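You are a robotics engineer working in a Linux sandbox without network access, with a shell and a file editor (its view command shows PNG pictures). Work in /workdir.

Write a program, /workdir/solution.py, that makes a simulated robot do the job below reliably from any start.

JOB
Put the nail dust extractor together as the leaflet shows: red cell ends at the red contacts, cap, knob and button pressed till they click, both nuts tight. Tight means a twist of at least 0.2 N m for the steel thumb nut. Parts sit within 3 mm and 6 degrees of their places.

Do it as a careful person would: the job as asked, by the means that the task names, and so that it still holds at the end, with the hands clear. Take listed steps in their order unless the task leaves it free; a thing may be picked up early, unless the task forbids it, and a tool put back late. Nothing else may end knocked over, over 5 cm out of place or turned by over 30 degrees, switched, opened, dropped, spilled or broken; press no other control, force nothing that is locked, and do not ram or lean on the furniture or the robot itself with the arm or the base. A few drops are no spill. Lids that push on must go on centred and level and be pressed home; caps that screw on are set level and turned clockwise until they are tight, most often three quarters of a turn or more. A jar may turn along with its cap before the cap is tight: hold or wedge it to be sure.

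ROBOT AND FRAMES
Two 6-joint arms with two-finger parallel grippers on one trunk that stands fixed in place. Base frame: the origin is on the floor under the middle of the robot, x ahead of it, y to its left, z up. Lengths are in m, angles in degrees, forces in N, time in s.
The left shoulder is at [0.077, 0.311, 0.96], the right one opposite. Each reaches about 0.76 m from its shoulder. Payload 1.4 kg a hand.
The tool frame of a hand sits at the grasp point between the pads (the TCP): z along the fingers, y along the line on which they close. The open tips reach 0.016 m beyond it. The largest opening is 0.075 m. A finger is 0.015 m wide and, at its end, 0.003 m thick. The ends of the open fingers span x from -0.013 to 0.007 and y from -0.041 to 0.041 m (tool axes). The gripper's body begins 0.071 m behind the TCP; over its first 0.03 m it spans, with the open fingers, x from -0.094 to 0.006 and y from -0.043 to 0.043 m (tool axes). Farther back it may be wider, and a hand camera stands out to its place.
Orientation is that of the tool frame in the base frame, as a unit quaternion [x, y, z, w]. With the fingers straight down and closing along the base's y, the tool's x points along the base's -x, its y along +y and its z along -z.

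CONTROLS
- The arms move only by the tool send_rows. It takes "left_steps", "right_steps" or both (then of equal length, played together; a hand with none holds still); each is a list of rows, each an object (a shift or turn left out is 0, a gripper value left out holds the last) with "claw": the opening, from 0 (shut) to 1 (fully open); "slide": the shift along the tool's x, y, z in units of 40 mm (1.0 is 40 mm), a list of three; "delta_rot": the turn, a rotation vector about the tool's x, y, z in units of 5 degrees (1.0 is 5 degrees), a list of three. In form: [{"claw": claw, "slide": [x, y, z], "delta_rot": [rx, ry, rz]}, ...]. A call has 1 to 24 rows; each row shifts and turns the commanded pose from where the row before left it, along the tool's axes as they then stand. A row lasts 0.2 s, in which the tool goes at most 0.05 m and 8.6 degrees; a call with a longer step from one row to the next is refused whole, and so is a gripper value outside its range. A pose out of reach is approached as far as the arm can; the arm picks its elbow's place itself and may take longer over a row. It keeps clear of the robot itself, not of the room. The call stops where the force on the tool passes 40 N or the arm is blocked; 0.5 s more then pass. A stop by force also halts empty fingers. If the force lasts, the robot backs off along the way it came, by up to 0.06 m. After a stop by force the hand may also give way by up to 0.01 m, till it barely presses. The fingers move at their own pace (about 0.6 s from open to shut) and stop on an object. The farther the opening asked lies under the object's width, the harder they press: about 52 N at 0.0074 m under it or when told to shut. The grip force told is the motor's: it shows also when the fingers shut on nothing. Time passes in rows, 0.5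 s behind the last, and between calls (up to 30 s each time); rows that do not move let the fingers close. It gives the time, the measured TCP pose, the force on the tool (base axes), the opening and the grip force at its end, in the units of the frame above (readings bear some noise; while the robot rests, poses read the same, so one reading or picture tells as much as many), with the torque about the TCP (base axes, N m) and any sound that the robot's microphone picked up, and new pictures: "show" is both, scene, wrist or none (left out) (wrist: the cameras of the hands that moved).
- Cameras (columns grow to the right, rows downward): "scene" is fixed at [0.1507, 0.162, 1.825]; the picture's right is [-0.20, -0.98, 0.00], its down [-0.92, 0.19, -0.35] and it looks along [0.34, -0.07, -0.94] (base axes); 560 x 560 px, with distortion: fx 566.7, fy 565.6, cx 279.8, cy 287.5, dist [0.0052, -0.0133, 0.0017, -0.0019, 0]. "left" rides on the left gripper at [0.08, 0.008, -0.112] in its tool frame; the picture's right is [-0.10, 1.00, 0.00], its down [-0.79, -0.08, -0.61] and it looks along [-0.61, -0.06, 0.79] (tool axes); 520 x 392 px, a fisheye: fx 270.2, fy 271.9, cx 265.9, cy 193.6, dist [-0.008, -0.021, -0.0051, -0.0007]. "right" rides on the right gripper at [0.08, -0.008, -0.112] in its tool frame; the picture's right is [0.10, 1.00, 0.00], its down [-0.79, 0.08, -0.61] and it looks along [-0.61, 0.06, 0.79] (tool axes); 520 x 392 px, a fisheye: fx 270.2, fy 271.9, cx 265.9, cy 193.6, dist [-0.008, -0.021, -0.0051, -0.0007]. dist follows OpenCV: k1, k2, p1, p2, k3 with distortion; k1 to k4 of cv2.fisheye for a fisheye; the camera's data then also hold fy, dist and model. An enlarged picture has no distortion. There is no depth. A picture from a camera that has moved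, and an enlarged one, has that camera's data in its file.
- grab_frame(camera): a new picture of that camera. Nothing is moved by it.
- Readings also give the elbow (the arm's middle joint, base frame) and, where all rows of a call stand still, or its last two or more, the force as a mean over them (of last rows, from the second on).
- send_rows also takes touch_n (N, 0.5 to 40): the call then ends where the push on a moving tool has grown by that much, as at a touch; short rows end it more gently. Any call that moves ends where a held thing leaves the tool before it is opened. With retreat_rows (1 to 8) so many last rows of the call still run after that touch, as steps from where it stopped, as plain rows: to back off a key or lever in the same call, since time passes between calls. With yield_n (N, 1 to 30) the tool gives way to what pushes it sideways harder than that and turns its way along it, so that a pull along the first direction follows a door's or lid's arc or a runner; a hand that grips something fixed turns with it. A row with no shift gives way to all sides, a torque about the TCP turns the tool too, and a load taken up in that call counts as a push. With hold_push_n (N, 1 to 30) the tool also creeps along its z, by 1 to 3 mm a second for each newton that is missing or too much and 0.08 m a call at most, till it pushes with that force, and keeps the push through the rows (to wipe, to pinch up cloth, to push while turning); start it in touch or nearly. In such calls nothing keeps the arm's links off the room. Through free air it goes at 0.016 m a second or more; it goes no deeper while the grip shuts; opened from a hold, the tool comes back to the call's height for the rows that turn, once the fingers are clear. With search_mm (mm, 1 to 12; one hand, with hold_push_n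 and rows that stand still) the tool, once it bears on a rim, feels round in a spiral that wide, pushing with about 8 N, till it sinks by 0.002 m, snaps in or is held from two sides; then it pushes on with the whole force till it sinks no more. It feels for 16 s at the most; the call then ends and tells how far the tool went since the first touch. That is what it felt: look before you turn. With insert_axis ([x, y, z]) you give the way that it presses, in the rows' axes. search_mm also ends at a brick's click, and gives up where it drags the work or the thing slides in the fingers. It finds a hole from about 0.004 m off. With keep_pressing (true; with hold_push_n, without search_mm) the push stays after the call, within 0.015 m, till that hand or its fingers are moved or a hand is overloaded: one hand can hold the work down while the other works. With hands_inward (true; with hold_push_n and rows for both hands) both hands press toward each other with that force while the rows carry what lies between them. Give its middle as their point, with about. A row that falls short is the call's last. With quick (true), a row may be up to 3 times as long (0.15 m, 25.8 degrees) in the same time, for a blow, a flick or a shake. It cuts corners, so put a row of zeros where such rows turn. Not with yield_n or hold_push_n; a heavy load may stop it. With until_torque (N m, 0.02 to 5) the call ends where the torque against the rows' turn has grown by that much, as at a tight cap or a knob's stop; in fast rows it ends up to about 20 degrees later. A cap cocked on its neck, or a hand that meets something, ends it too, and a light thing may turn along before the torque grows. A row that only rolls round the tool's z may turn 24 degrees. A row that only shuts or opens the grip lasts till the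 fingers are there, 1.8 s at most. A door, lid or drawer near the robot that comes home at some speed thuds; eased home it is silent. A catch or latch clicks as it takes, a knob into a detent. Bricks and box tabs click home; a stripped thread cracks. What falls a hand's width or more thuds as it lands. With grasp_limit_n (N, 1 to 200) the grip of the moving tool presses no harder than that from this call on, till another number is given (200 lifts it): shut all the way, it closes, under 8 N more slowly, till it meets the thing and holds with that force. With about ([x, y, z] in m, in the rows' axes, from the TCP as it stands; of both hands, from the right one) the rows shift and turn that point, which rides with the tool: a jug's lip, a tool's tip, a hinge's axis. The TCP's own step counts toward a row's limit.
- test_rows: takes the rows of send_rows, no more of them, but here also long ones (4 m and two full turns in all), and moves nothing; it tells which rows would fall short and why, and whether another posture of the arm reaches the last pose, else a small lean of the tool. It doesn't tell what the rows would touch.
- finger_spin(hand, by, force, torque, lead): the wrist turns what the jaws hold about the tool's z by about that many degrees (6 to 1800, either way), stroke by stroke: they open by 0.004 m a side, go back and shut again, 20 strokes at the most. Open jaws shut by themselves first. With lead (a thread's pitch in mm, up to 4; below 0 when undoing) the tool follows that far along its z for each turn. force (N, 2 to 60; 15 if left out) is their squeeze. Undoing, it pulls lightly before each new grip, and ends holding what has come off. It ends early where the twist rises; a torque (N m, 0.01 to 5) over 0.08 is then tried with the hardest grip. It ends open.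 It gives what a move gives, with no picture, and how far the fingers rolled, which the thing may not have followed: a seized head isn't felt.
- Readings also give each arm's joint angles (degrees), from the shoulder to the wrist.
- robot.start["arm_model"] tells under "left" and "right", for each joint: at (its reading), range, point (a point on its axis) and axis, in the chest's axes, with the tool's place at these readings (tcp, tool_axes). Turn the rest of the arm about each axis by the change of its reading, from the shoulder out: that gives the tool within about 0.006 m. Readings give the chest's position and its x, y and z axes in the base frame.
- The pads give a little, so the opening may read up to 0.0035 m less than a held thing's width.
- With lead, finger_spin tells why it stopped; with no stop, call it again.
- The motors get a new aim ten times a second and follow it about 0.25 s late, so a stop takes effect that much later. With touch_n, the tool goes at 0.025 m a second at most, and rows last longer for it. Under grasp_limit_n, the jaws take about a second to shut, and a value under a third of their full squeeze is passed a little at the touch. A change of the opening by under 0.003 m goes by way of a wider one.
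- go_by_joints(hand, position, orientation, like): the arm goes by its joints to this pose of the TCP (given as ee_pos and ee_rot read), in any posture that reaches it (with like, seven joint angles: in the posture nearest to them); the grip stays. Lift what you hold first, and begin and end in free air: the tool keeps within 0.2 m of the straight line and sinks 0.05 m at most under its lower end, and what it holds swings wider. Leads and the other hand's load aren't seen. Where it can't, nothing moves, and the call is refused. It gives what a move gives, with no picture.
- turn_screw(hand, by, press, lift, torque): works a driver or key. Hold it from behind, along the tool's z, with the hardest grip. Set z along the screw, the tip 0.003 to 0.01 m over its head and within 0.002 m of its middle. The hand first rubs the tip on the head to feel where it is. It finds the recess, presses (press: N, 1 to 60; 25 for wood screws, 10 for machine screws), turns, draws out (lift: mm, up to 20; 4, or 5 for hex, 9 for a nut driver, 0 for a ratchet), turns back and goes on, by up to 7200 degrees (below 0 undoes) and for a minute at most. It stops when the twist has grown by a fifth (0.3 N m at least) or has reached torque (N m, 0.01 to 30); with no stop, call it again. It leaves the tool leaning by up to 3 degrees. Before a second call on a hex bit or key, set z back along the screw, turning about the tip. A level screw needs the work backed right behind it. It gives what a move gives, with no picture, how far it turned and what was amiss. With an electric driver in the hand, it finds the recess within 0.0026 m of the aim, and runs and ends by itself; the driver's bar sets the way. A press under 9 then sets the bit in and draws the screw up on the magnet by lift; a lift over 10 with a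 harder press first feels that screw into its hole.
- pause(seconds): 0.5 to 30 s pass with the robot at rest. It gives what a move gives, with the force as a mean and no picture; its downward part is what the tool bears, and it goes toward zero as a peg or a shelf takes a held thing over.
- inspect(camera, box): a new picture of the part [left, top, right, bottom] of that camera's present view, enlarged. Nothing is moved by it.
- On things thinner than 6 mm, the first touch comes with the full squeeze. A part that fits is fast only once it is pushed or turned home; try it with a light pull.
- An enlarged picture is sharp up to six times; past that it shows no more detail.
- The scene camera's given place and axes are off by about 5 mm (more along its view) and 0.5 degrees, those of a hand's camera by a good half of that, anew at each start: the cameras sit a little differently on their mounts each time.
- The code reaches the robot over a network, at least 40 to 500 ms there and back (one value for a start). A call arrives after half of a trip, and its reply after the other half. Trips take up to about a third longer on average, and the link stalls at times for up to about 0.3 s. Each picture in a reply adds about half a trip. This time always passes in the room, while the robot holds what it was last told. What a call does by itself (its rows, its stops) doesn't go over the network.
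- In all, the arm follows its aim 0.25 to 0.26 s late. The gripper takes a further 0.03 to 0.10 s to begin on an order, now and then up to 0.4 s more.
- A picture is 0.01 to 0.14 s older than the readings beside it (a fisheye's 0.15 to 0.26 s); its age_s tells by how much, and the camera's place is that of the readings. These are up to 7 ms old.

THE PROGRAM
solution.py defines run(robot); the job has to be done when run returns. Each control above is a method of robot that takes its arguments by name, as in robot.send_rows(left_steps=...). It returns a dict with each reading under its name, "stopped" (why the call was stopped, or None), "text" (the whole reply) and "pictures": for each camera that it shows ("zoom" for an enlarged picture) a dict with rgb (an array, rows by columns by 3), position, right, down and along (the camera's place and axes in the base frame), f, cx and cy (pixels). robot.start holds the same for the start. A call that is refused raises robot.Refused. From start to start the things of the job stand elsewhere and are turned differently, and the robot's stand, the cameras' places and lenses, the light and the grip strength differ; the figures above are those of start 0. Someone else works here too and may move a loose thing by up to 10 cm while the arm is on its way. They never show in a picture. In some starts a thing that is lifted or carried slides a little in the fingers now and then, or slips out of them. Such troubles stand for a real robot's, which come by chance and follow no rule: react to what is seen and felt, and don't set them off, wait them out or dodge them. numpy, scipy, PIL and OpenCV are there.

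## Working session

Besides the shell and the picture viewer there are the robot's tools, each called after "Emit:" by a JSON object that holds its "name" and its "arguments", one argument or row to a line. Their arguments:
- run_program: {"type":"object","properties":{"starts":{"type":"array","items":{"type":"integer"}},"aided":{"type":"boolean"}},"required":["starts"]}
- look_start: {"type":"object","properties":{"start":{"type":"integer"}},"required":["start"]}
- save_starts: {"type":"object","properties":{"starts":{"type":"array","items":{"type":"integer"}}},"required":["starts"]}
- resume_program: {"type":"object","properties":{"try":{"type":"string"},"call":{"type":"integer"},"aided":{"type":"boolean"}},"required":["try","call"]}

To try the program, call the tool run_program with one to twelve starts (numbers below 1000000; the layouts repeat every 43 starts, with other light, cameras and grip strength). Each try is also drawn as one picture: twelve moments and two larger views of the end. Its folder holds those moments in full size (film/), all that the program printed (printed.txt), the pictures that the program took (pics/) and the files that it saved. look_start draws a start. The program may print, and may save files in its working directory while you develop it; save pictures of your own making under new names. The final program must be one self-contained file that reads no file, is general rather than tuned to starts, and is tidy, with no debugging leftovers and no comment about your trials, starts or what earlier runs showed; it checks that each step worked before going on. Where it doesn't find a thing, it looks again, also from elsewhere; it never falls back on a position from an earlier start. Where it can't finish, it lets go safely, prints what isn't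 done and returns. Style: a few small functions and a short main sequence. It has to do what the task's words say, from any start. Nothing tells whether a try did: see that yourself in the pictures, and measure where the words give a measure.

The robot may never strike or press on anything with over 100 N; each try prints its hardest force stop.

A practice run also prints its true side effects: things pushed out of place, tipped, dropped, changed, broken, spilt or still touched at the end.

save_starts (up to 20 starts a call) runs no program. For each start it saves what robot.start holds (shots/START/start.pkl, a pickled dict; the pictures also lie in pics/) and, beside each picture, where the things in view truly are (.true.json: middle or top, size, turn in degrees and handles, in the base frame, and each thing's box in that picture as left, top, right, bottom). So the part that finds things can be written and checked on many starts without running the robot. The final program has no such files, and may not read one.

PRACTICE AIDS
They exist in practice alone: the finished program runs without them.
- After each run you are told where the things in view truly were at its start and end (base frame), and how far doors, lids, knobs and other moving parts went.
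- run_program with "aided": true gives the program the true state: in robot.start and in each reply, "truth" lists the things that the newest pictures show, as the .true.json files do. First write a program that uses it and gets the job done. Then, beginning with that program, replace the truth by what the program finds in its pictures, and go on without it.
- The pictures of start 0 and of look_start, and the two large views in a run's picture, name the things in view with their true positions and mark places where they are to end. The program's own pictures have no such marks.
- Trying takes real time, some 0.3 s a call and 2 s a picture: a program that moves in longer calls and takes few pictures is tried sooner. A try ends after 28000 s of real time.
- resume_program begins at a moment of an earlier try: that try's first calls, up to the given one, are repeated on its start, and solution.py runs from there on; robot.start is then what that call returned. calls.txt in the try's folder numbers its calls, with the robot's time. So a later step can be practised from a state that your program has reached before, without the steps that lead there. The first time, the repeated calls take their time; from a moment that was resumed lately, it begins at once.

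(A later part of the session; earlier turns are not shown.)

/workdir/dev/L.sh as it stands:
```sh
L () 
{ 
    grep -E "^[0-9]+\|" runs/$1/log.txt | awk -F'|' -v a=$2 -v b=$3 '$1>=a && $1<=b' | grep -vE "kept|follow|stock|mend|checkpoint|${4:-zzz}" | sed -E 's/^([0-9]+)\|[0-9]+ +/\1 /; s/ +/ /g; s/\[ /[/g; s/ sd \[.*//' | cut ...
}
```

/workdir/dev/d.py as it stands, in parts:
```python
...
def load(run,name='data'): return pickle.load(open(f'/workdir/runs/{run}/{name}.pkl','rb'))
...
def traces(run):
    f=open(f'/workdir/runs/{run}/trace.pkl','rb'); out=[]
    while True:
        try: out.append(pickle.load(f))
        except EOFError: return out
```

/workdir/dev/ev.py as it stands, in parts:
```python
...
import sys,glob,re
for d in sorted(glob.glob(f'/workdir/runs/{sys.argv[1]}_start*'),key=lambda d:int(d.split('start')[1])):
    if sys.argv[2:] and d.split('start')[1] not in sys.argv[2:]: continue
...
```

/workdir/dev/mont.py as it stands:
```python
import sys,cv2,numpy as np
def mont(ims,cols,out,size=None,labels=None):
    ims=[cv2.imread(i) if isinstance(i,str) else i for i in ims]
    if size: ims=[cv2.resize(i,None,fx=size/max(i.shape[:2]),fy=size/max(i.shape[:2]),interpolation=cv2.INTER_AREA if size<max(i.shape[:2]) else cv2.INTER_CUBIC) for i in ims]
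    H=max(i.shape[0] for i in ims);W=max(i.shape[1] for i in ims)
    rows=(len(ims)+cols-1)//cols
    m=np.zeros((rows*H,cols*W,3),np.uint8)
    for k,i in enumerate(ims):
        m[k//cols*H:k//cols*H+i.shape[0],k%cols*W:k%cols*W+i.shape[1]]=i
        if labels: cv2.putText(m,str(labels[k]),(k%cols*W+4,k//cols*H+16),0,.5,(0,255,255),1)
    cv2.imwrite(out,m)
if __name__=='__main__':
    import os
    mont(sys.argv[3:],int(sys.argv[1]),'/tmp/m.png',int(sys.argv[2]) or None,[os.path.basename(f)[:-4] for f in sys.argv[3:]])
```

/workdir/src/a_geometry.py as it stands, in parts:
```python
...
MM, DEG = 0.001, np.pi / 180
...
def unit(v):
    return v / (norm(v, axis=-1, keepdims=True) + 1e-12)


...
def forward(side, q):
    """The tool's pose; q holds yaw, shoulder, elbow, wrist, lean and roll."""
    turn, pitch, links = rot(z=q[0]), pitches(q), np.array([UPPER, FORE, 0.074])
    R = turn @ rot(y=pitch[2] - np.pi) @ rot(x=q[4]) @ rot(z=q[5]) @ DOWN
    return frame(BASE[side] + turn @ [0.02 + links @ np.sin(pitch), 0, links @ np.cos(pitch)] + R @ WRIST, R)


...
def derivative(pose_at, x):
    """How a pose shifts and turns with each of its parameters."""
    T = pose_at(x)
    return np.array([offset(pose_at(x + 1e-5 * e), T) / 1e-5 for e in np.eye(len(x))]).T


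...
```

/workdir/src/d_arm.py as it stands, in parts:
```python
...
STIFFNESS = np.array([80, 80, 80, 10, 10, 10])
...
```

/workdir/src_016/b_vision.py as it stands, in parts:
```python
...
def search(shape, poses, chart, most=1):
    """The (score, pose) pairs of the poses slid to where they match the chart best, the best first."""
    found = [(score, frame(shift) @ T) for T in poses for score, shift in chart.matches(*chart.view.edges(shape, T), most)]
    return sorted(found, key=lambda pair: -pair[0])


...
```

View /tmp/m.png

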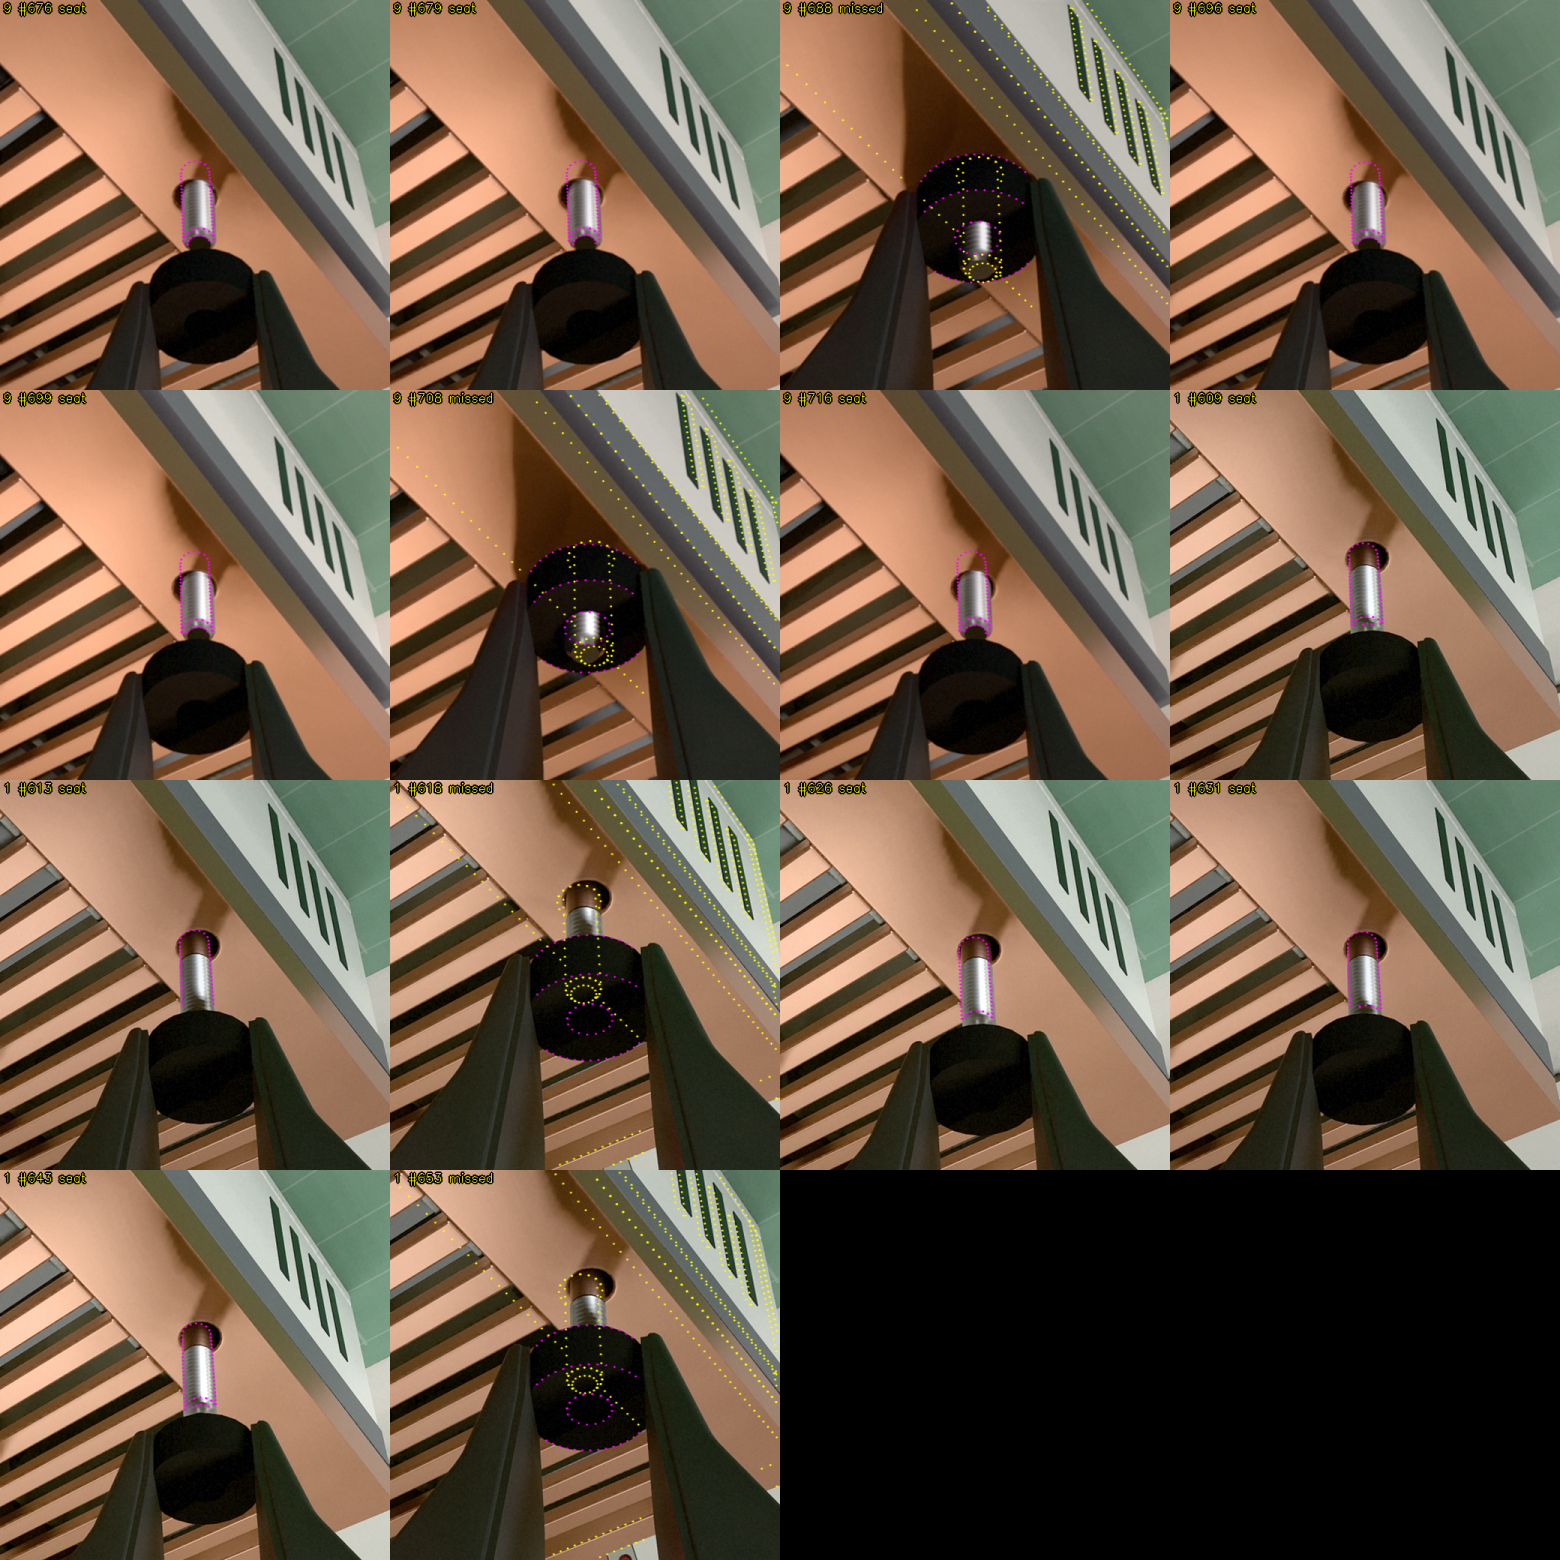

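```bash
cd /workdir; . dev/L.sh; W=120 L 017_start9 590 645 "TEXT|housing|sink|zzz" | head -40; grep -aE "TRUTH (copper|pleated|filter)" runs/017_start9/log.txt | awk -F'|' '$1>440' | cut -c1-75 | sed 's/|[0-9]* TRUTH//' | tail -32 | paste - -
```

```text
601 TRUTH copper grille (0.456, -0.03, 0.867) -90.00 2 
602 seat 0.66 [1.1 0.53 0.89 -0.36 -0.22 -0.08]
616 at [-4.7 -3.01 34.35 2.09 -1.56 0.03]
617 push 6 [-0.86 -0.87 -3.34 -0.81 -0.18 0.11] [6.6, 5.9, 10.1]
618 at [-5.16 -3.43 32.37 1.36 -1.95 0.16]
619 TRUTH copper grille (0.453, -0.032, 0.863) -90.00 2 
619 at [-5.16 -3.43 32.37 1.36 -1.95 0.16]
623 TRUTH copper grille (0.458, -0.029, 0.885) -90.00 1 
623 study_hold grille 0.68 [-0.48 -0.32 0.77 -0.53 -0.17 0.08] shown 0.81
626 TRUTH copper grille (0.457, -0.03, 0.865) -90.00 0 
627 seat 0.62 [-0.45 0.35 0.41 -0.01 -0.03 0.06]
632 TRUTH copper grille (0.459, -0.029, 0.867) -90.00 0 
633 seat 0.51 [-1.07 0.84 0.73 -0.11 -0.07 0.11]
635 at [-0.44 -0.31 29.78 -0.2 0.28 0.07]
635 at [-0.44 -0.31 29.78 -0.2 0.28 0.07]
638 push 6 [0.2 -0.46 -1.61 0.05 0.09 -0.04] [0.6, -0.1, 9.0]
639 at [-0.64 0.11 1.97 1.32 0.81 -0.34]
644 TRUTH copper grille (0.457, -0.03, 0.833) -90.00 3 
645 check_seat grille 0.72 [-0.59 0.91 3.69 1.62 0.06 -0.34] shown 0.42
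645 <genexpr> grille 0.73 [-0.12 -0.35 0.42 1.17 -0.01 0.21] shown 0.71
645 <genexpr> grille 0.73 [-0.15 -0.4 0.56 1.37 -0. 0.26] shown 0.71
645 rise 8.69 0.73 0.73
645 ===== washer
645 plan washer left seat cost 1.39 tilt 10.00 19 43 24 [-37. 18. 138. 11. -7. -36.] [-33. 49. 63. 56. -0. 3.]
541 filter frame (0.458, -0.03, 0.814) -90.00 0 	541 pleated filter (0.459, -0.066, 0.828) -90.00 0 
550 filter frame (0.458, -0.029, 0.814) -90.00 0 	550 pleated filter (0.458, 0.007, 0.816) -90.00 0 
550 pleated filter (0.459, -0.065, 0.829) -89.00 1 	560 pleated filter (0.458, -0.064, 0.816) -89.00 0 
574 copper grille (0.476, -0.243, 0.784) -90.00 1 	576 copper grille (0.457, -0.031, 0.881) -90.00 1 
579 copper grille (0.459, -0.03, 0.865) -90.00 0 	587 copper grille (0.458, -0.028, 0.866) -90.00 1 
601 copper grille (0.456, -0.03, 0.867) -90.00 2 	619 copper grille (0.453, -0.032, 0.863) -90.00 2 
623 copper grille (0.458, -0.029, 0.885) -90.00 1 	626 copper grille (0.457, -0.03, 0.865) -90.00 0 
632 copper grille (0.459, -0.029, 0.867) -90.00 0 	644 copper grille (0.457, -0.03, 0.833) -90.00 3 
688 copper grille (0.457, -0.029, 0.836) -90.00 0 	708 copper grille (0.458, -0.029, 0.836) -90.00 0 
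712 copper grille (0.458, -0.03, 0.833) -90.00 3 	749 pleated filter (0.458, 0.007, 0.816) -90.00 1 
749 copper grille (0.458, -0.03, 0.835) -90.00 1 	783 pleated filter (0.459, -0.064, 0.816) -89.00 0 
812 copper grille (0.458, -0.03, 0.837) -90.00 1 	825 copper grille (0.458, -0.031, 0.833) -90.00 3 
920 copper grille (0.457, -0.029, 0.828) -90.00 0 	1105 filter frame (0.458, -0.029, 0.814) -89.00 0 
1132 filter frame (0.458, -0.028, 0.814) -89.00 0 	1132 pleated filter (0.458, 0.008, 0.816) -90.00 0 
1132 copper grille (0.457, -0.028, 0.828) -90.00 0 	1168 pleated filter (0.459, -0.063, 0.816) -89.00 0 
1213 pleated filter (0.458, 0.008, 0.816) -89.00 0 	1267 copper grille (0.458, -0.028, 0.828) -90.00 0 
```

```bash
cd /workdir; cat > dev/ms.py <<'EOF'
"""ms.py batch: every first contact of a peck: own estimate of the miss, in sight axes (along, across), and the outcome"""
from d import *
import re
for d in sorted(glob.glob(f'/workdir/runs/{sys.argv[1]}_start*'),key=lambda d:int(d.split('start')[1])):
    L=[(int(m[1]),m[2]) for l in open(d+'/log.txt',errors='ignore') if (m:=re.match(r'(\d+)\|\d+ +(.*)',l))]
    vec=lambda t:np.array(t[t.index('[')+1:t.index(']')].split(),float)
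    kind=None; out={}; state=0
    for i,(n,t) in enumerate(L):
        if t.startswith('====='): kind=t[6:9]+str(n)
        if t.startswith('kept') and t.endswith('_seat'): last=t.split()[1]; state=1
        if t.startswith('mend'): att=int(t.split()[1])
        if state==1 and t.startswith('at ') and re.search(sys.argv[2],kind):
            state=0; p=pickle.load(open(f'{d}/{last}.pkl','rb')); a=unit((p['items'][1][1]-p['pose'])[:3,3]*[1,1,0]); v=vec(t)
            nxt=next((u for _,u in L[i:] if '_missed' in u or u.startswith(('check_seat','TROUBLE','====='))),'')
            out.setdefault(kind,[]).append('%.1f,%.1f,z%.0f%s'%(v[:3]@a,v[:3]@np.cross([0,0,1],a),v[2],'x' if 'missed' in nxt else ''))
    print(d.split('start')[1]+':',' | '.join(k+' '+' '.join(v) for k,v in out.items()))
EOF
cd dev; python ms.py 017 'was|nut|gri'
```

```text
0: gri683 -15.6,-8.0,z50x -4.5,2.5,z30x -3.8,3.3,z32x -18.7,19.5,z20x -12.2,10.9,z34x -10.2,12.9,z34x -2.7,0.2,z34x -2.4,3.5,z33x -33.0,28.5,z23x -6.2,-1.7,z34x -23.8,-8.3,z35x
1: gri540 0.5,-1.7,z26 | was586 -1.2,1.0,z22x -0.8,-0.0,z22x 1.7,0.2,z23x -2.6,0.1,z22x -0.2,1.0,z22x -0.3,-0.4,z22x 2.9,-0.0,z22x -3.4,0.2,z22x -0.8,-0.3,z19 | was833 0.2,0.4,z21x 0.2,-0.3,z20x 0.9,-0.8,z18 | nut935 0.2,-0.6,z13 | nut1122 -0.2,0.3,z11x -0.3,1.1,z11x 0.9,0.2,z12x -1.1,0.1,z12x -0.1,1.7,z12x -0.6,-0.5,z12x 1.3,0.8,z6
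3: gri973 -0.5,1.0,z33 | was1037 -1.9,-0.5,z21x -0.0,-2.2,z21x 0.8,-1.1,z21 | was1124 0.3,-0.9,z22x -0.5,0.2,z14 | nut1196 -0.6,-1.1,z12x -0.7,0.4,z12x 1.8,1.2,z12x -2.7,-2.1,z12x 0.1,2.2,z12x -1.3,-1.6,z12x 2.6,1.2,z12
4: 
6: gri696 -1.2,-0.1,z33x -0.4,-0.0,z36x -0.2,0.8,z34x -1.3,1.1,z33x -28.4,-17.1,z20x -23.2,-15.3,z17x -5.4,-6.7,z32x 0.2,-0.9,z31 | was1096 -0.3,0.7,z22x -0.1,-0.8,z21 | was1160 0.1,-0.9,z21x -0.3,0.4,z21x 0.3,-0.2,z18 | nut1239 -1.2,0.5,z12x -3.6,0.9,z12x -1.1,0.3,z12
7: gri549 -1.4,-0.8,z32 | was615 -0.4,0.1,z22 | was667 -0.9,0.9,z21x -1.9,1.2,z22x -0.0,-0.3,z16 | nut765 0.5,0.5,z13x -0.6,-1.0,z13x 1.2,0.5,z12x -1.2,0.8,z13x -0.4,1.3,z13x 0.4,-0.1,z13x 1.9,0.1,z11 | nut1073 0.0,-0.3,z13x -0.3,-0.3,z13x 1.3,1.2,z13
8: 
9: gri561 -5.0,-2.4,z34x -0.5,-0.3,z30 | was645 -1.2,-0.6,z16x -1.4,-0.9,z18x -0.8,0.7,z17x -2.5,-0.2,z19x -0.7,-0.5,z19x -0.6,-1.3,z22x 2.8,-0.1,z22x -2.2,0.5,z23x -1.0,0.6,z15 | was921 -1.3,0.5,z19x -1.0,-0.2,z18 | nut996 -3.8,2.7,z12
10: 
11: gri571 -0.6,-0.8,z30x -0.4,-1.6,z27 | was657 -1.4,-0.3,z16 -1.0,-0.2,z18 | was748 -0.2,-1.0,z21 | nut798 0.2,0.5,z12 | nut964 -0.5,0.5,z13x 0.0,1.2,z12
12: 
13: gri546 -0.9,-1.2,z25 | was596 0.1,0.1,z21 | was645 -2.0,1.4,z21x 0.1,0.4,z20 | nut733 -0.2,0.0,z12 | nut883 -0.8,0.5,z11x -0.9,0.9,z12x 0.6,0.8,z11
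```

```bash
cd /workdir; grep -aE "^[0-9]+\|" runs/017_start1/log.txt | awk -F'|' '$1>=605 && $1<=653' | grep -vE "kept|follow|TEXT|housing" | sed -E 's/^([0-9]+)\|[0-9]+ +/\1 /; s/ +/ /g; s/\[ /[/g; s/ sd \[.*//; s/\[0\. [-0-9.]+ 0\. /[/' | cut -c1-110
```

```text
605 TRUTH rubber washer (0.517, 0.054, 0.879) -6.00 1 
605 study_hold washer 0.50 [-0.24 0.13 0.25 -0.04 -0.4 0. ] shown 0.67
608 TRUTH rubber washer (0.518, 0.056, 0.86) -6.00 1 
609 seat 0.60 [-0.34 0.78 -0.99 -0.44 -0.04 -0.04]
609 guide 0.51 [-0.59 -0.16 0. 0. -0. 0.09]
609 mend 0 [0.27 -0.03 0.01] tilt [-0.36 -0.25] dz -7.21 [1.23 1.19 0.85]
610 mend 1 [-0.75 -0.02 0.07] tilt [-0.39 -0.25] dz -6.90 [0.69 1.19 0.85]
611 mend 2 [-0.03 -0.06 0.07] tilt [-0.27 -0.27] dz -6.29 [0.74 1.19 0.85]
612 TRUTH rubber washer (0.516, 0.057, 0.859) -6.00 1 
613 seat 0.61 [-0.29 0.75 -1.13 -0.49 -0.01 -0.11]
613 guide 0.68 [-0.72 0.04 0. 0. -0. 0.11]
613 mend 0 [-0.01 -0.04 0.01] tilt [-0.36 -0.26] dz -6.42 [0.74 1.19 0.85]
614 sink 1.16 [0.09 0.47 0.61 -0.21 -0.01 -0.02]
615 at [-0.46 1.46 22.16 0.42 0.26 0.08]
616 push 6 [-0.88 0.2 -1.98 0.1 0.24 -0.02] [-7.0, 3.6, 5.5]
617 at [-0.56 1.01 22.25 0.4 0.25 0.05]
618 TRUTH rubber washer (0.514, 0.058, 0.854) -6.00 0 
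618 at [-0.56 1.01 22.25 0.4 0.25 0.05]
622 TRUTH rubber washer (0.514, 0.057, 0.878) -6.00 0 
622 study_hold washer 0.50 [-0.43 0.25 0.48 0.15 0. -0. ] shown 0.67
626 TRUTH rubber washer (0.518, 0.055, 0.86) -6.00 1 
626 seat 0.61 [-0.2 0.57 -0.64 -0.41 -0.02 -0.03]
626 guide 0.55 [-0.44 -0.7 0. 0. -0. 0.02]
626 mend 0 [0.32 -0.04 0.01] tilt [-0.37 -0.26] dz -6.80 [0.74 1.19 0.85]
627 mend 1 [0.21 -0.19 0.02] tilt [-0.15 -0.29] dz -5.50 [1.01 1.19 0.85]
628 mend 2 [0.1 -0.18 0.02] tilt [-0.16 -0.33] dz -5.66 [1.02 1.31 0.85]
629 mend 3 [0.08 0.12 -0. ] tilt [-0.22 -0.27] dz -5.60 [1.02 1.29 0.85]
630 TRUTH rubber washer (0.517, 0.056, 0.859) -6.00 1 
631 seat 0.60 [-0.4 0.39 -1.13 -0.44 0.04 -0.07]
631 guide 0.61 [-0.67 0.13 0. -0. -0. 0.13]
631 mend 0 [0.22 0.22 -0.06] tilt [-0.44 -0.32] dz -6.08 [1.02 1.29 0.85]
632 mend 1 [-0.12 -0.19 -0.05] tilt [-0.25 -0.36] dz -4.87 [1.04 1.29 0.85]
633 mend 2 [0.15 0.29 -0.06] tilt [-0.49 -0.22] dz -4.91 [1.16 1.29 0.85]
634 mend 3 [-0.33 -0.05 -0.04] tilt [-0.43 -0.24] dz -4.60 [0.95 1.28 0.85]
635 mend 4 [-0.29 -0.02 -0.05] tilt [-0.34 -0.04] dz -1.68 [1.13 1.28 0.85]
636 sink -0.63 [0.04 -0.89 -0.33 0.25 -0.03 -0.01]
637 mend 5 [-0.32 -0.12 -0.04] tilt [-0.31 -0.09] dz -9.81 [1.13 1.28 0.85]
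638 mend 6 [-0.4 -0.08 -0.04] tilt [-0.33 -0.05] dz -9.43 [0.91 1.28 0.85]
639 mend 7 [0.37 -0.21 -0.03] tilt [-0.17 -0.05] dz -8.41 [1.28 1.28 0.85]
640 mend 8 [-0.6 -0.26 -0.04] tilt [-0.13 -0.1 ] dz -7.76 [0.82 1.28 0.85]
641 mend 9 [0.41 -0.17 -0.03] tilt [-0.28 0.04] dz -7.50 [1.19 1.28 0.85]
642 TRUTH rubber washer (0.518, 0.056, 0.86) -7.00 1 
643 seat 0.61 [-0.05 1. -0.6 -0.4 -0.02 -0.13]
643 guide 0.53 [-0.86 -0.12 0. 0. -0. 0.11]
643 mend 0 [0.44 -0.03 0. ] tilt [-0.33 0.07] dz -6.97 [1.19 1.28 0.85]
644 mend 1 [0.47 -0.03 -0. ] tilt [-0.27 0.11] dz -6.26 [1.63 1.28 0.85]
645 mend 2 [-0.19 -0.12 0. ] tilt [-0.12 0.11] dz -5.30 [1.61 1.28 0.85]
646 mend 3 [-0.16 -0.33 -0.03] tilt [0.1 0.09] dz -4.07 [1.64 1.28 0.85]
647 mend 4 [-0.32 -0.1 -0.06] tilt [0.18 0.08] dz -3.53 [1.47 1.3 0.85]
648 mend 5 [-0.11 -0.1 -0.01] tilt [0.17 0.14] dz -2.57 [1.5 1.3 0.85]
649 sink 0.72 [-0.08 0.23 0.32 -0.1 0.06 0.03]
650 at [-0.7 0.41 21.89 0.01 -0.12 0.06]
651 push 6 [-0.38 0.62 -2.19 0.17 0.13 -0.02] [9.2, -4.3, 11.8]
652 at [-0.8 0.78 21.66 0. -0.14 0.08]
653 TRUTH rubber washer (0.514, 0.057, 0.854) -7.00 0 
653 at [-0.8 0.78 21.66 0. -0.14 0.08]
```

```bash
cd /workdir/dev; cat > tq.py <<'EOF'
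"""tq.py run from to: per call aim-q and dq in degrees"""
from d import *
T=traces(sys.argv[1]); last={}
for t in T:
    s=t['side']
    if int(sys.argv[2])<=t['n']<=int(sys.argv[3]): print(t['n'],s[0],'%.0f'%t['r']['time_s'],'aim-q',(t['aim']-t['q'])/DEG,'dq',(t['q']-last.get(s,t['q']))/DEG,'F',t['r'][s+'_contact_force'])
    last[s]=t['q']
print(last[s]/DEG)
EOF
python tq.py 017_start1 619 651 | sed -E 's/ +/ /g; s/\[ /[/g'; grep -a "^5[89][0-9]|.*plan" ../runs/017_start1/log.txt
```

```text
619 l 980 aim-q [-0.05 -0.57 0.93 -0.82 0.02 0.03] dq [0.05 0.72 -4.46 4.2 -0.02 -0.03] F [8.3, -4.6, 2.8]
620 l 981 aim-q [-0.03 -0.49 0.71 -0.76 0. -0.03] dq [-0.03 -0.08 0.23 -0.07 0.02 0.05] F [-1.6, 0.0, -0.1]
621 l 983 aim-q [0.06 -0.21 0.5 -0.61 0.09 0.01] dq [-0.07 -0.32 -1.96 1.65 -0.34 -0.04] F [7.1, -3.0, 2.3]
624 l 986 aim-q [-0.01 -0.3 0.12 0.13 0.09 -0.08] dq [-0.05 -0.61 5.32 -5.78 0.23 0.05] F [3.6, -2.3, 0.6]
627 l 989 aim-q [-0.08 -0.03 -0.22 0.39 0.07 0.03] dq [0.08 0.03 0.22 -0.08 -0.07 -0.03] F [-7.1, 3.5, -1.6]
628 l 992 aim-q [-0. -0.04 0.12 0.01 -0.17 0. ] dq [0. 0.04 -0.12 0.21 -0.01 -0. ] F [4.8, -3.0, 1.6]
629 l 994 aim-q [0.03 0.04 -0.1 0.06 0.03 -0.03] dq [-0.03 -0.04 0.1 -0.06 -0.21 0.03] F [0.5, -0.4, -0.7]
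632 l 998 aim-q [-0.07 -0.03 -0.19 0.04 0.01 0.03] dq [0.07 0.03 0.19 0.18 0.21 -0.03] F [-2.5, 1.9, -0.9]
633 l 1001 aim-q [0.1 0. -0.02 0.16 -0. -0.04] dq [-0.1 -0. 0.02 -0.28 -0.18 0.04] F [-4.4, 2.2, -0.7]
634 l 1004 aim-q [-0.02 0.01 -0.04 -0.3 0. 0.02] dq [0.02 -0.01 0.04 0.44 0.28 -0.02] F [-6.5, 3.7, -1.5]
635 l 1006 aim-q [0.01 0.02 -0.69 0.26 0.01 -0. ] dq [-0.01 -0.02 0.69 -0.59 -0.01 0. ] F [-8.9, 4.6, -2.5]
636 l 1008 aim-q [-0.04 -2.18 0.33 -0.25 0.03 0.01] dq [0.04 -0.89 -0.33 0.25 -0.03 -0.01] F [11.9, -6.0, 0.4]
637 l 1009 aim-q [0.02 0.04 -0.29 0.16 -0.07 0. ] dq [-0.02 -0.04 0.29 -0.16 0.07 -0. ] F [0.1, 0.0, 1.1]
638 l 1012 aim-q [0.01 0.02 -0.11 -0.32 0. -0. ] dq [-0.01 -0.02 0.11 -0. -0. 0. ] F [-9.0, 4.2, -2.0]
639 l 1015 aim-q [-0.05 -0.06 -0.19 0.53 0.02 0.02] dq [0.05 0.06 0.19 -0.93 -0.02 -0.02] F [-3.0, 0.5, -1.0]
640 l 1017 aim-q [-0.02 -0.07 0.08 -0.66 0.02 -0. ] dq [0.02 0.07 -0.08 1.03 -0.02 0. ] F [3.7, -2.0, 2.0]
641 l 1020 aim-q [0.07 0. -0.16 0.53 -0.12 -0.01] dq [-0.07 -0. 0.16 -1.14 0.12 0.01] F [1.9, -1.4, 0.0]
644 l 1024 aim-q [-0.01 0.02 -0.2 0.63 0.04 -0. ] dq [0.01 -0.02 0.2 -0.2 -0.04 0. ] F [2.9, -1.4, 1.3]
645 l 1026 aim-q [-0.05 0.03 -0.2 -0.03 0.05 0.02] dq [0.05 -0.03 0.2 0.5 -0.05 -0.02] F [-0.5, -0.1, -0.5]
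646 l 1029 aim-q [-0.08 -0.01 -0.25 0.04 0. -0.01] dq [0.08 0.01 0.25 -0.23 -0. 0.01] F [1.3, -0.6, 0.6]
647 l 1032 aim-q [-0.03 -0.01 -0.09 -0.24 -0.02 -0.02] dq [0.03 0.01 0.09 0.08 -0.31 0.02] F [-3.6, 1.7, -0.9]
648 l 1035 aim-q [0.01 -0.03 -0.17 0.03 -0.03 0.04] dq [-0.01 0.03 0.17 -0.35 0.03 -0.04] F [2.7, -1.0, 1.3]
649 l 1037 aim-q [0.08 2.25 -0.32 0.1 -0.06 -0.03] dq [-0.08 0.23 0.32 -0.1 0.06 0.03] F [-6.8, 3.0, 2.9]
650 l 1037 aim-q [-0.03 0.03 0.21 -0.11 -0.01 -0.03] dq [0.03 -0.03 -0.21 0.11 0.01 0.03] F [6.7, -4.4, 3.7]
651 l 1039 aim-q [-0.01 2.8 1.66 1.52 -0.05 0.05] dq [0.01 0.1 0.29 -0.2 0.09 -0.05] F [9.2, -4.3, 11.8]
[21.18 52.9 54.39 64.5 21.02 65.89]
586|76 plan washer left seat cost 1.55 tilt 15.00 19 43 24 [ 3. 52. 79. 32. -3.  3.] [-27.  54.  55.  54.  -3.   4.]
```

```bash
cd /workdir/dev; cat > en.py <<'EOF'
from d import *
R=[]
for d in sorted(glob.glob('/workdir/runs/017_start*')):
    T=traces(d.split('/')[-1]); last={}
    for t in T:
        s=t['side']; p=last.get(s); last[s]=t
        if p is None: continue
        da=t['aim']-p['q']; dq=t['q']-p['q']
        if abs(da[2])<1e-9 and abs(da[0])<1e-9:
            typ=0 if np.abs(da).max()<1e-9 else 1 if abs(da[1])<1e-9 else 2 if da[1]<0 else 3
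            J=derivative(lambda x:forward(s,x),t['q']); tau=J.T@np.r_[t['r'][s+'_contact_force'],t['r'][s+'_moment']]
            R.append([typ,t['q'][2]/DEG,*dq/DEG,*tau/STIFFNESS/DEG,int(d.split('start')[1]),*(t['aim']-t['q'])/DEG])
R=np.array(R); np.save('/tmp/en.npy',R)
for typ,name in enumerate(['rest','wrist','lift','sink']):
    print(name)
    for lo,hi in ((30,48),(48,54),(54,60),(60,66),(66,75),(75,90),(90,170)):
        m=(R[:,0]==typ)&(R[:,1]>=lo)&(R[:,1]<hi)
        if m.sum()>3: print('  ',lo,m.sum(),'elbow dq mean %.2f sd %.2f'%(R[m,4].mean(),R[m,4].std()),'p90 %.2f'%np.percentile(abs(R[m,4]),90),'wrist sd %.2f'%R[m,5].std(),'tau/K',R[m,9:12].mean(0),R[m,9:12].std(0))
EOF
python en.py
```

```text
rest
   30 378 elbow dq mean 0.06 sd 0.41 p90 0.58 wrist sd 0.27 tau/K [ 0.05  0.01 -0.23] [1.08 1.37 8.88]
   48 245 elbow dq mean 0.02 sd 0.24 p90 0.30 wrist sd 0.17 tau/K [-0.03 -0.    0.04] [0.89 1.27 7.71]
   54 345 elbow dq mean 0.01 sd 0.20 p90 0.25 wrist sd 0.18 tau/K [-0.26 -0.28 -1.41] [0.81 1.16 6.76]
   60 211 elbow dq mean 0.01 sd 0.20 p90 0.18 wrist sd 0.16 tau/K [-0.44 -0.51 -2.44] [0.67 1.08 6.4 ]
   66 166 elbow dq mean 0.00 sd 0.14 p90 0.14 wrist sd 0.11 tau/K [-0.24 -0.25 -1.08] [0.57 0.83 4.42]
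   75 167 elbow dq mean -0.00 sd 0.15 p90 0.15 wrist sd 0.16 tau/K [-0.18 -0.19 -0.77] [0.47 0.79 4.19]
   90 455 elbow dq mean 0.62 sd 3.03 p90 0.14 wrist sd 0.69 tau/K [-0.25 -0.3  -1.03] [0.35 0.53 2.46]
wrist
   30 146 elbow dq mean -0.33 sd 1.03 p90 1.57 wrist sd 1.46 tau/K [0.93 1.24 8.47] [1.03 1.39 9.7 ]
   48 232 elbow dq mean 0.08 sd 0.32 p90 0.45 wrist sd 0.56 tau/K [0.27 0.37 2.11] [0.75 1.14 7.11]
   54 374 elbow dq mean 0.09 sd 0.24 p90 0.46 wrist sd 0.56 tau/K [0.16 0.19 0.99] [0.58 0.92 5.62]
   60 194 elbow dq mean 0.11 sd 0.23 p90 0.44 wrist sd 0.54 tau/K [-0.02 -0.11 -0.79] [0.51 0.87 5.21]
   66 136 elbow dq mean 0.08 sd 0.22 p90 0.30 wrist sd 0.57 tau/K [-0.02  0.07  0.63] [0.46 0.81 4.85]
   75 105 elbow dq mean 0.07 sd 0.20 p90 0.34 wrist sd 0.50 tau/K [0.04 0.05 0.17] [0.38 0.75 4.18]
   90 216 elbow dq mean 0.01 sd 0.06 p90 0.05 wrist sd 0.53 tau/K [-0.06 -0.1  -0.39] [0.24 0.44 2.  ]
lift
   30 289 elbow dq mean 0.05 sd 0.36 p90 0.64 wrist sd 0.30 tau/K [ 0.78 -0.5  -9.16] [0.84 1.14 7.73]
   48 101 elbow dq mean -0.08 sd 0.37 p90 0.49 wrist sd 0.26 tau/K [  0.34  -1.08 -11.45] [0.79 1.04 6.62]
   54 79 elbow dq mean 0.04 sd 0.34 p90 0.59 wrist sd 0.19 tau/K [  0.27  -1.13 -11.08] [0.83 1.06 6.08]
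   60 24 elbow dq mean 0.21 sd 0.30 p90 0.46 wrist sd 0.19 tau/K [ -0.27  -1.81 -14.17] [0.5  0.7  3.93]
   66 32 elbow dq mean 0.16 sd 0.31 p90 0.70 wrist sd 0.14 tau/K [ 0.48 -0.79 -7.92] [0.6  0.81 4.41]
   75 20 elbow dq mean 0.07 sd 0.32 p90 0.27 wrist sd 0.17 tau/K [ 0.26 -1.08 -8.83] [0.55 0.77 4.01]
   90 63 elbow dq mean -0.03 sd 0.09 p90 0.13 wrist sd 0.13 tau/K [ 0.2  -0.78 -5.6 ] [0.35 0.37 1.7 ]
sink
   30 43 elbow dq mean -0.06 sd 0.71 p90 0.56 wrist sd 0.41 tau/K [-0.32  0.66  7.83] [0.95 1.08 6.85]
   48 68 elbow dq mean 0.10 sd 0.34 p90 0.64 wrist sd 0.22 tau/K [-0.07  0.94  8.63] [0.93 1.2  7.09]
   54 98 elbow dq mean 0.11 sd 0.18 p90 0.33 wrist sd 0.11 tau/K [-0.29  0.75  7.83] [0.63 0.81 4.72]
   60 66 elbow dq mean 0.13 sd 0.21 p90 0.38 wrist sd 0.07 tau/K [-0.47  0.36  5.15] [0.52 0.72 4.18]
   66 78 elbow dq mean 0.06 sd 0.15 p90 0.30 wrist sd 0.12 tau/K [-0.7   0.21  4.54] [0.78 0.89 4.32]
   75 78 elbow dq mean 0.10 sd 0.17 p90 0.18 wrist sd 0.18 tau/K [-0.43  0.47  5.04] [0.48 0.6  2.95]
   90 301 elbow dq mean -0.03 sd 0.23 p90 0.22 wrist sd 0.27 tau/K [-0.72  0.23  3.97] [0.64 0.37 2.38]
```

```bash
cd /workdir && wc -l src/*.py && ls . dev runs 2>/dev/null | head -120
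```

```text
  153 src/a_geometry.py
   61 src/ab_dbg.py
  237 src/b_vision.py
  170 src/c_models.py
   89 src/cb_find.py
  254 src/d_arm.py
  195 src/e_bench.py
  229 src/f_plan.py
  163 src/g_move.py
  131 src/h_fit.py
   91 src/i_nut.py
   93 src/z_main.py
 1866 total
.:
build.py
cfg.py
dev
lay.py
lay2.py
pics
runs
shots
solution.py
src
src_016
start0
sub.py

dev:
L.sh
__pycache__
at.py
ba.py
ba1.py
ba2.py
bias.py
body.py
cl.py
cs.py
d.py
dbg.py
en.py
ev.py
f1.py
f2.py
f3.py
f4.py
g.py
k.py
kin0.py
la.py
la2.py
lay.py
lg.sh
m1.py
m2.py
m3.py
m4.py
m5.py
m5b.py
m6.py
m6b.py
m6c.py
m7.py
mock.py
mont.py
ms.py
p1.py
pf.py
q1.py
q2.py
q3.py
q4.py
show.py
sm.sh
sup.py
t1.py
t2.py
tq.py
tr.py
v.py
x1.py
z_main_keep.py

runs:
002_start0
003_start0
004_start0
004_start1
004_start2
004_start3
005_start16
005_start17
006_start12
006_start18
006_start19
007_start16
007_start4
008_start0
008_start12
009_start0
009_start10
009_start14
010_start0
010_start10
010_start12
010_start16
010_start17
010_start2
010_start4
010_start5
011_start12
011_start5
012_start10
012_start16
013_start7
014_start13
014_start19
014_start9
015_start0
015_start1
015_start10
015_start11
015_start18
015_start3
015_start6
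015_start7
015_start8
015_start9
016_start0
016_start1
016_start10
```

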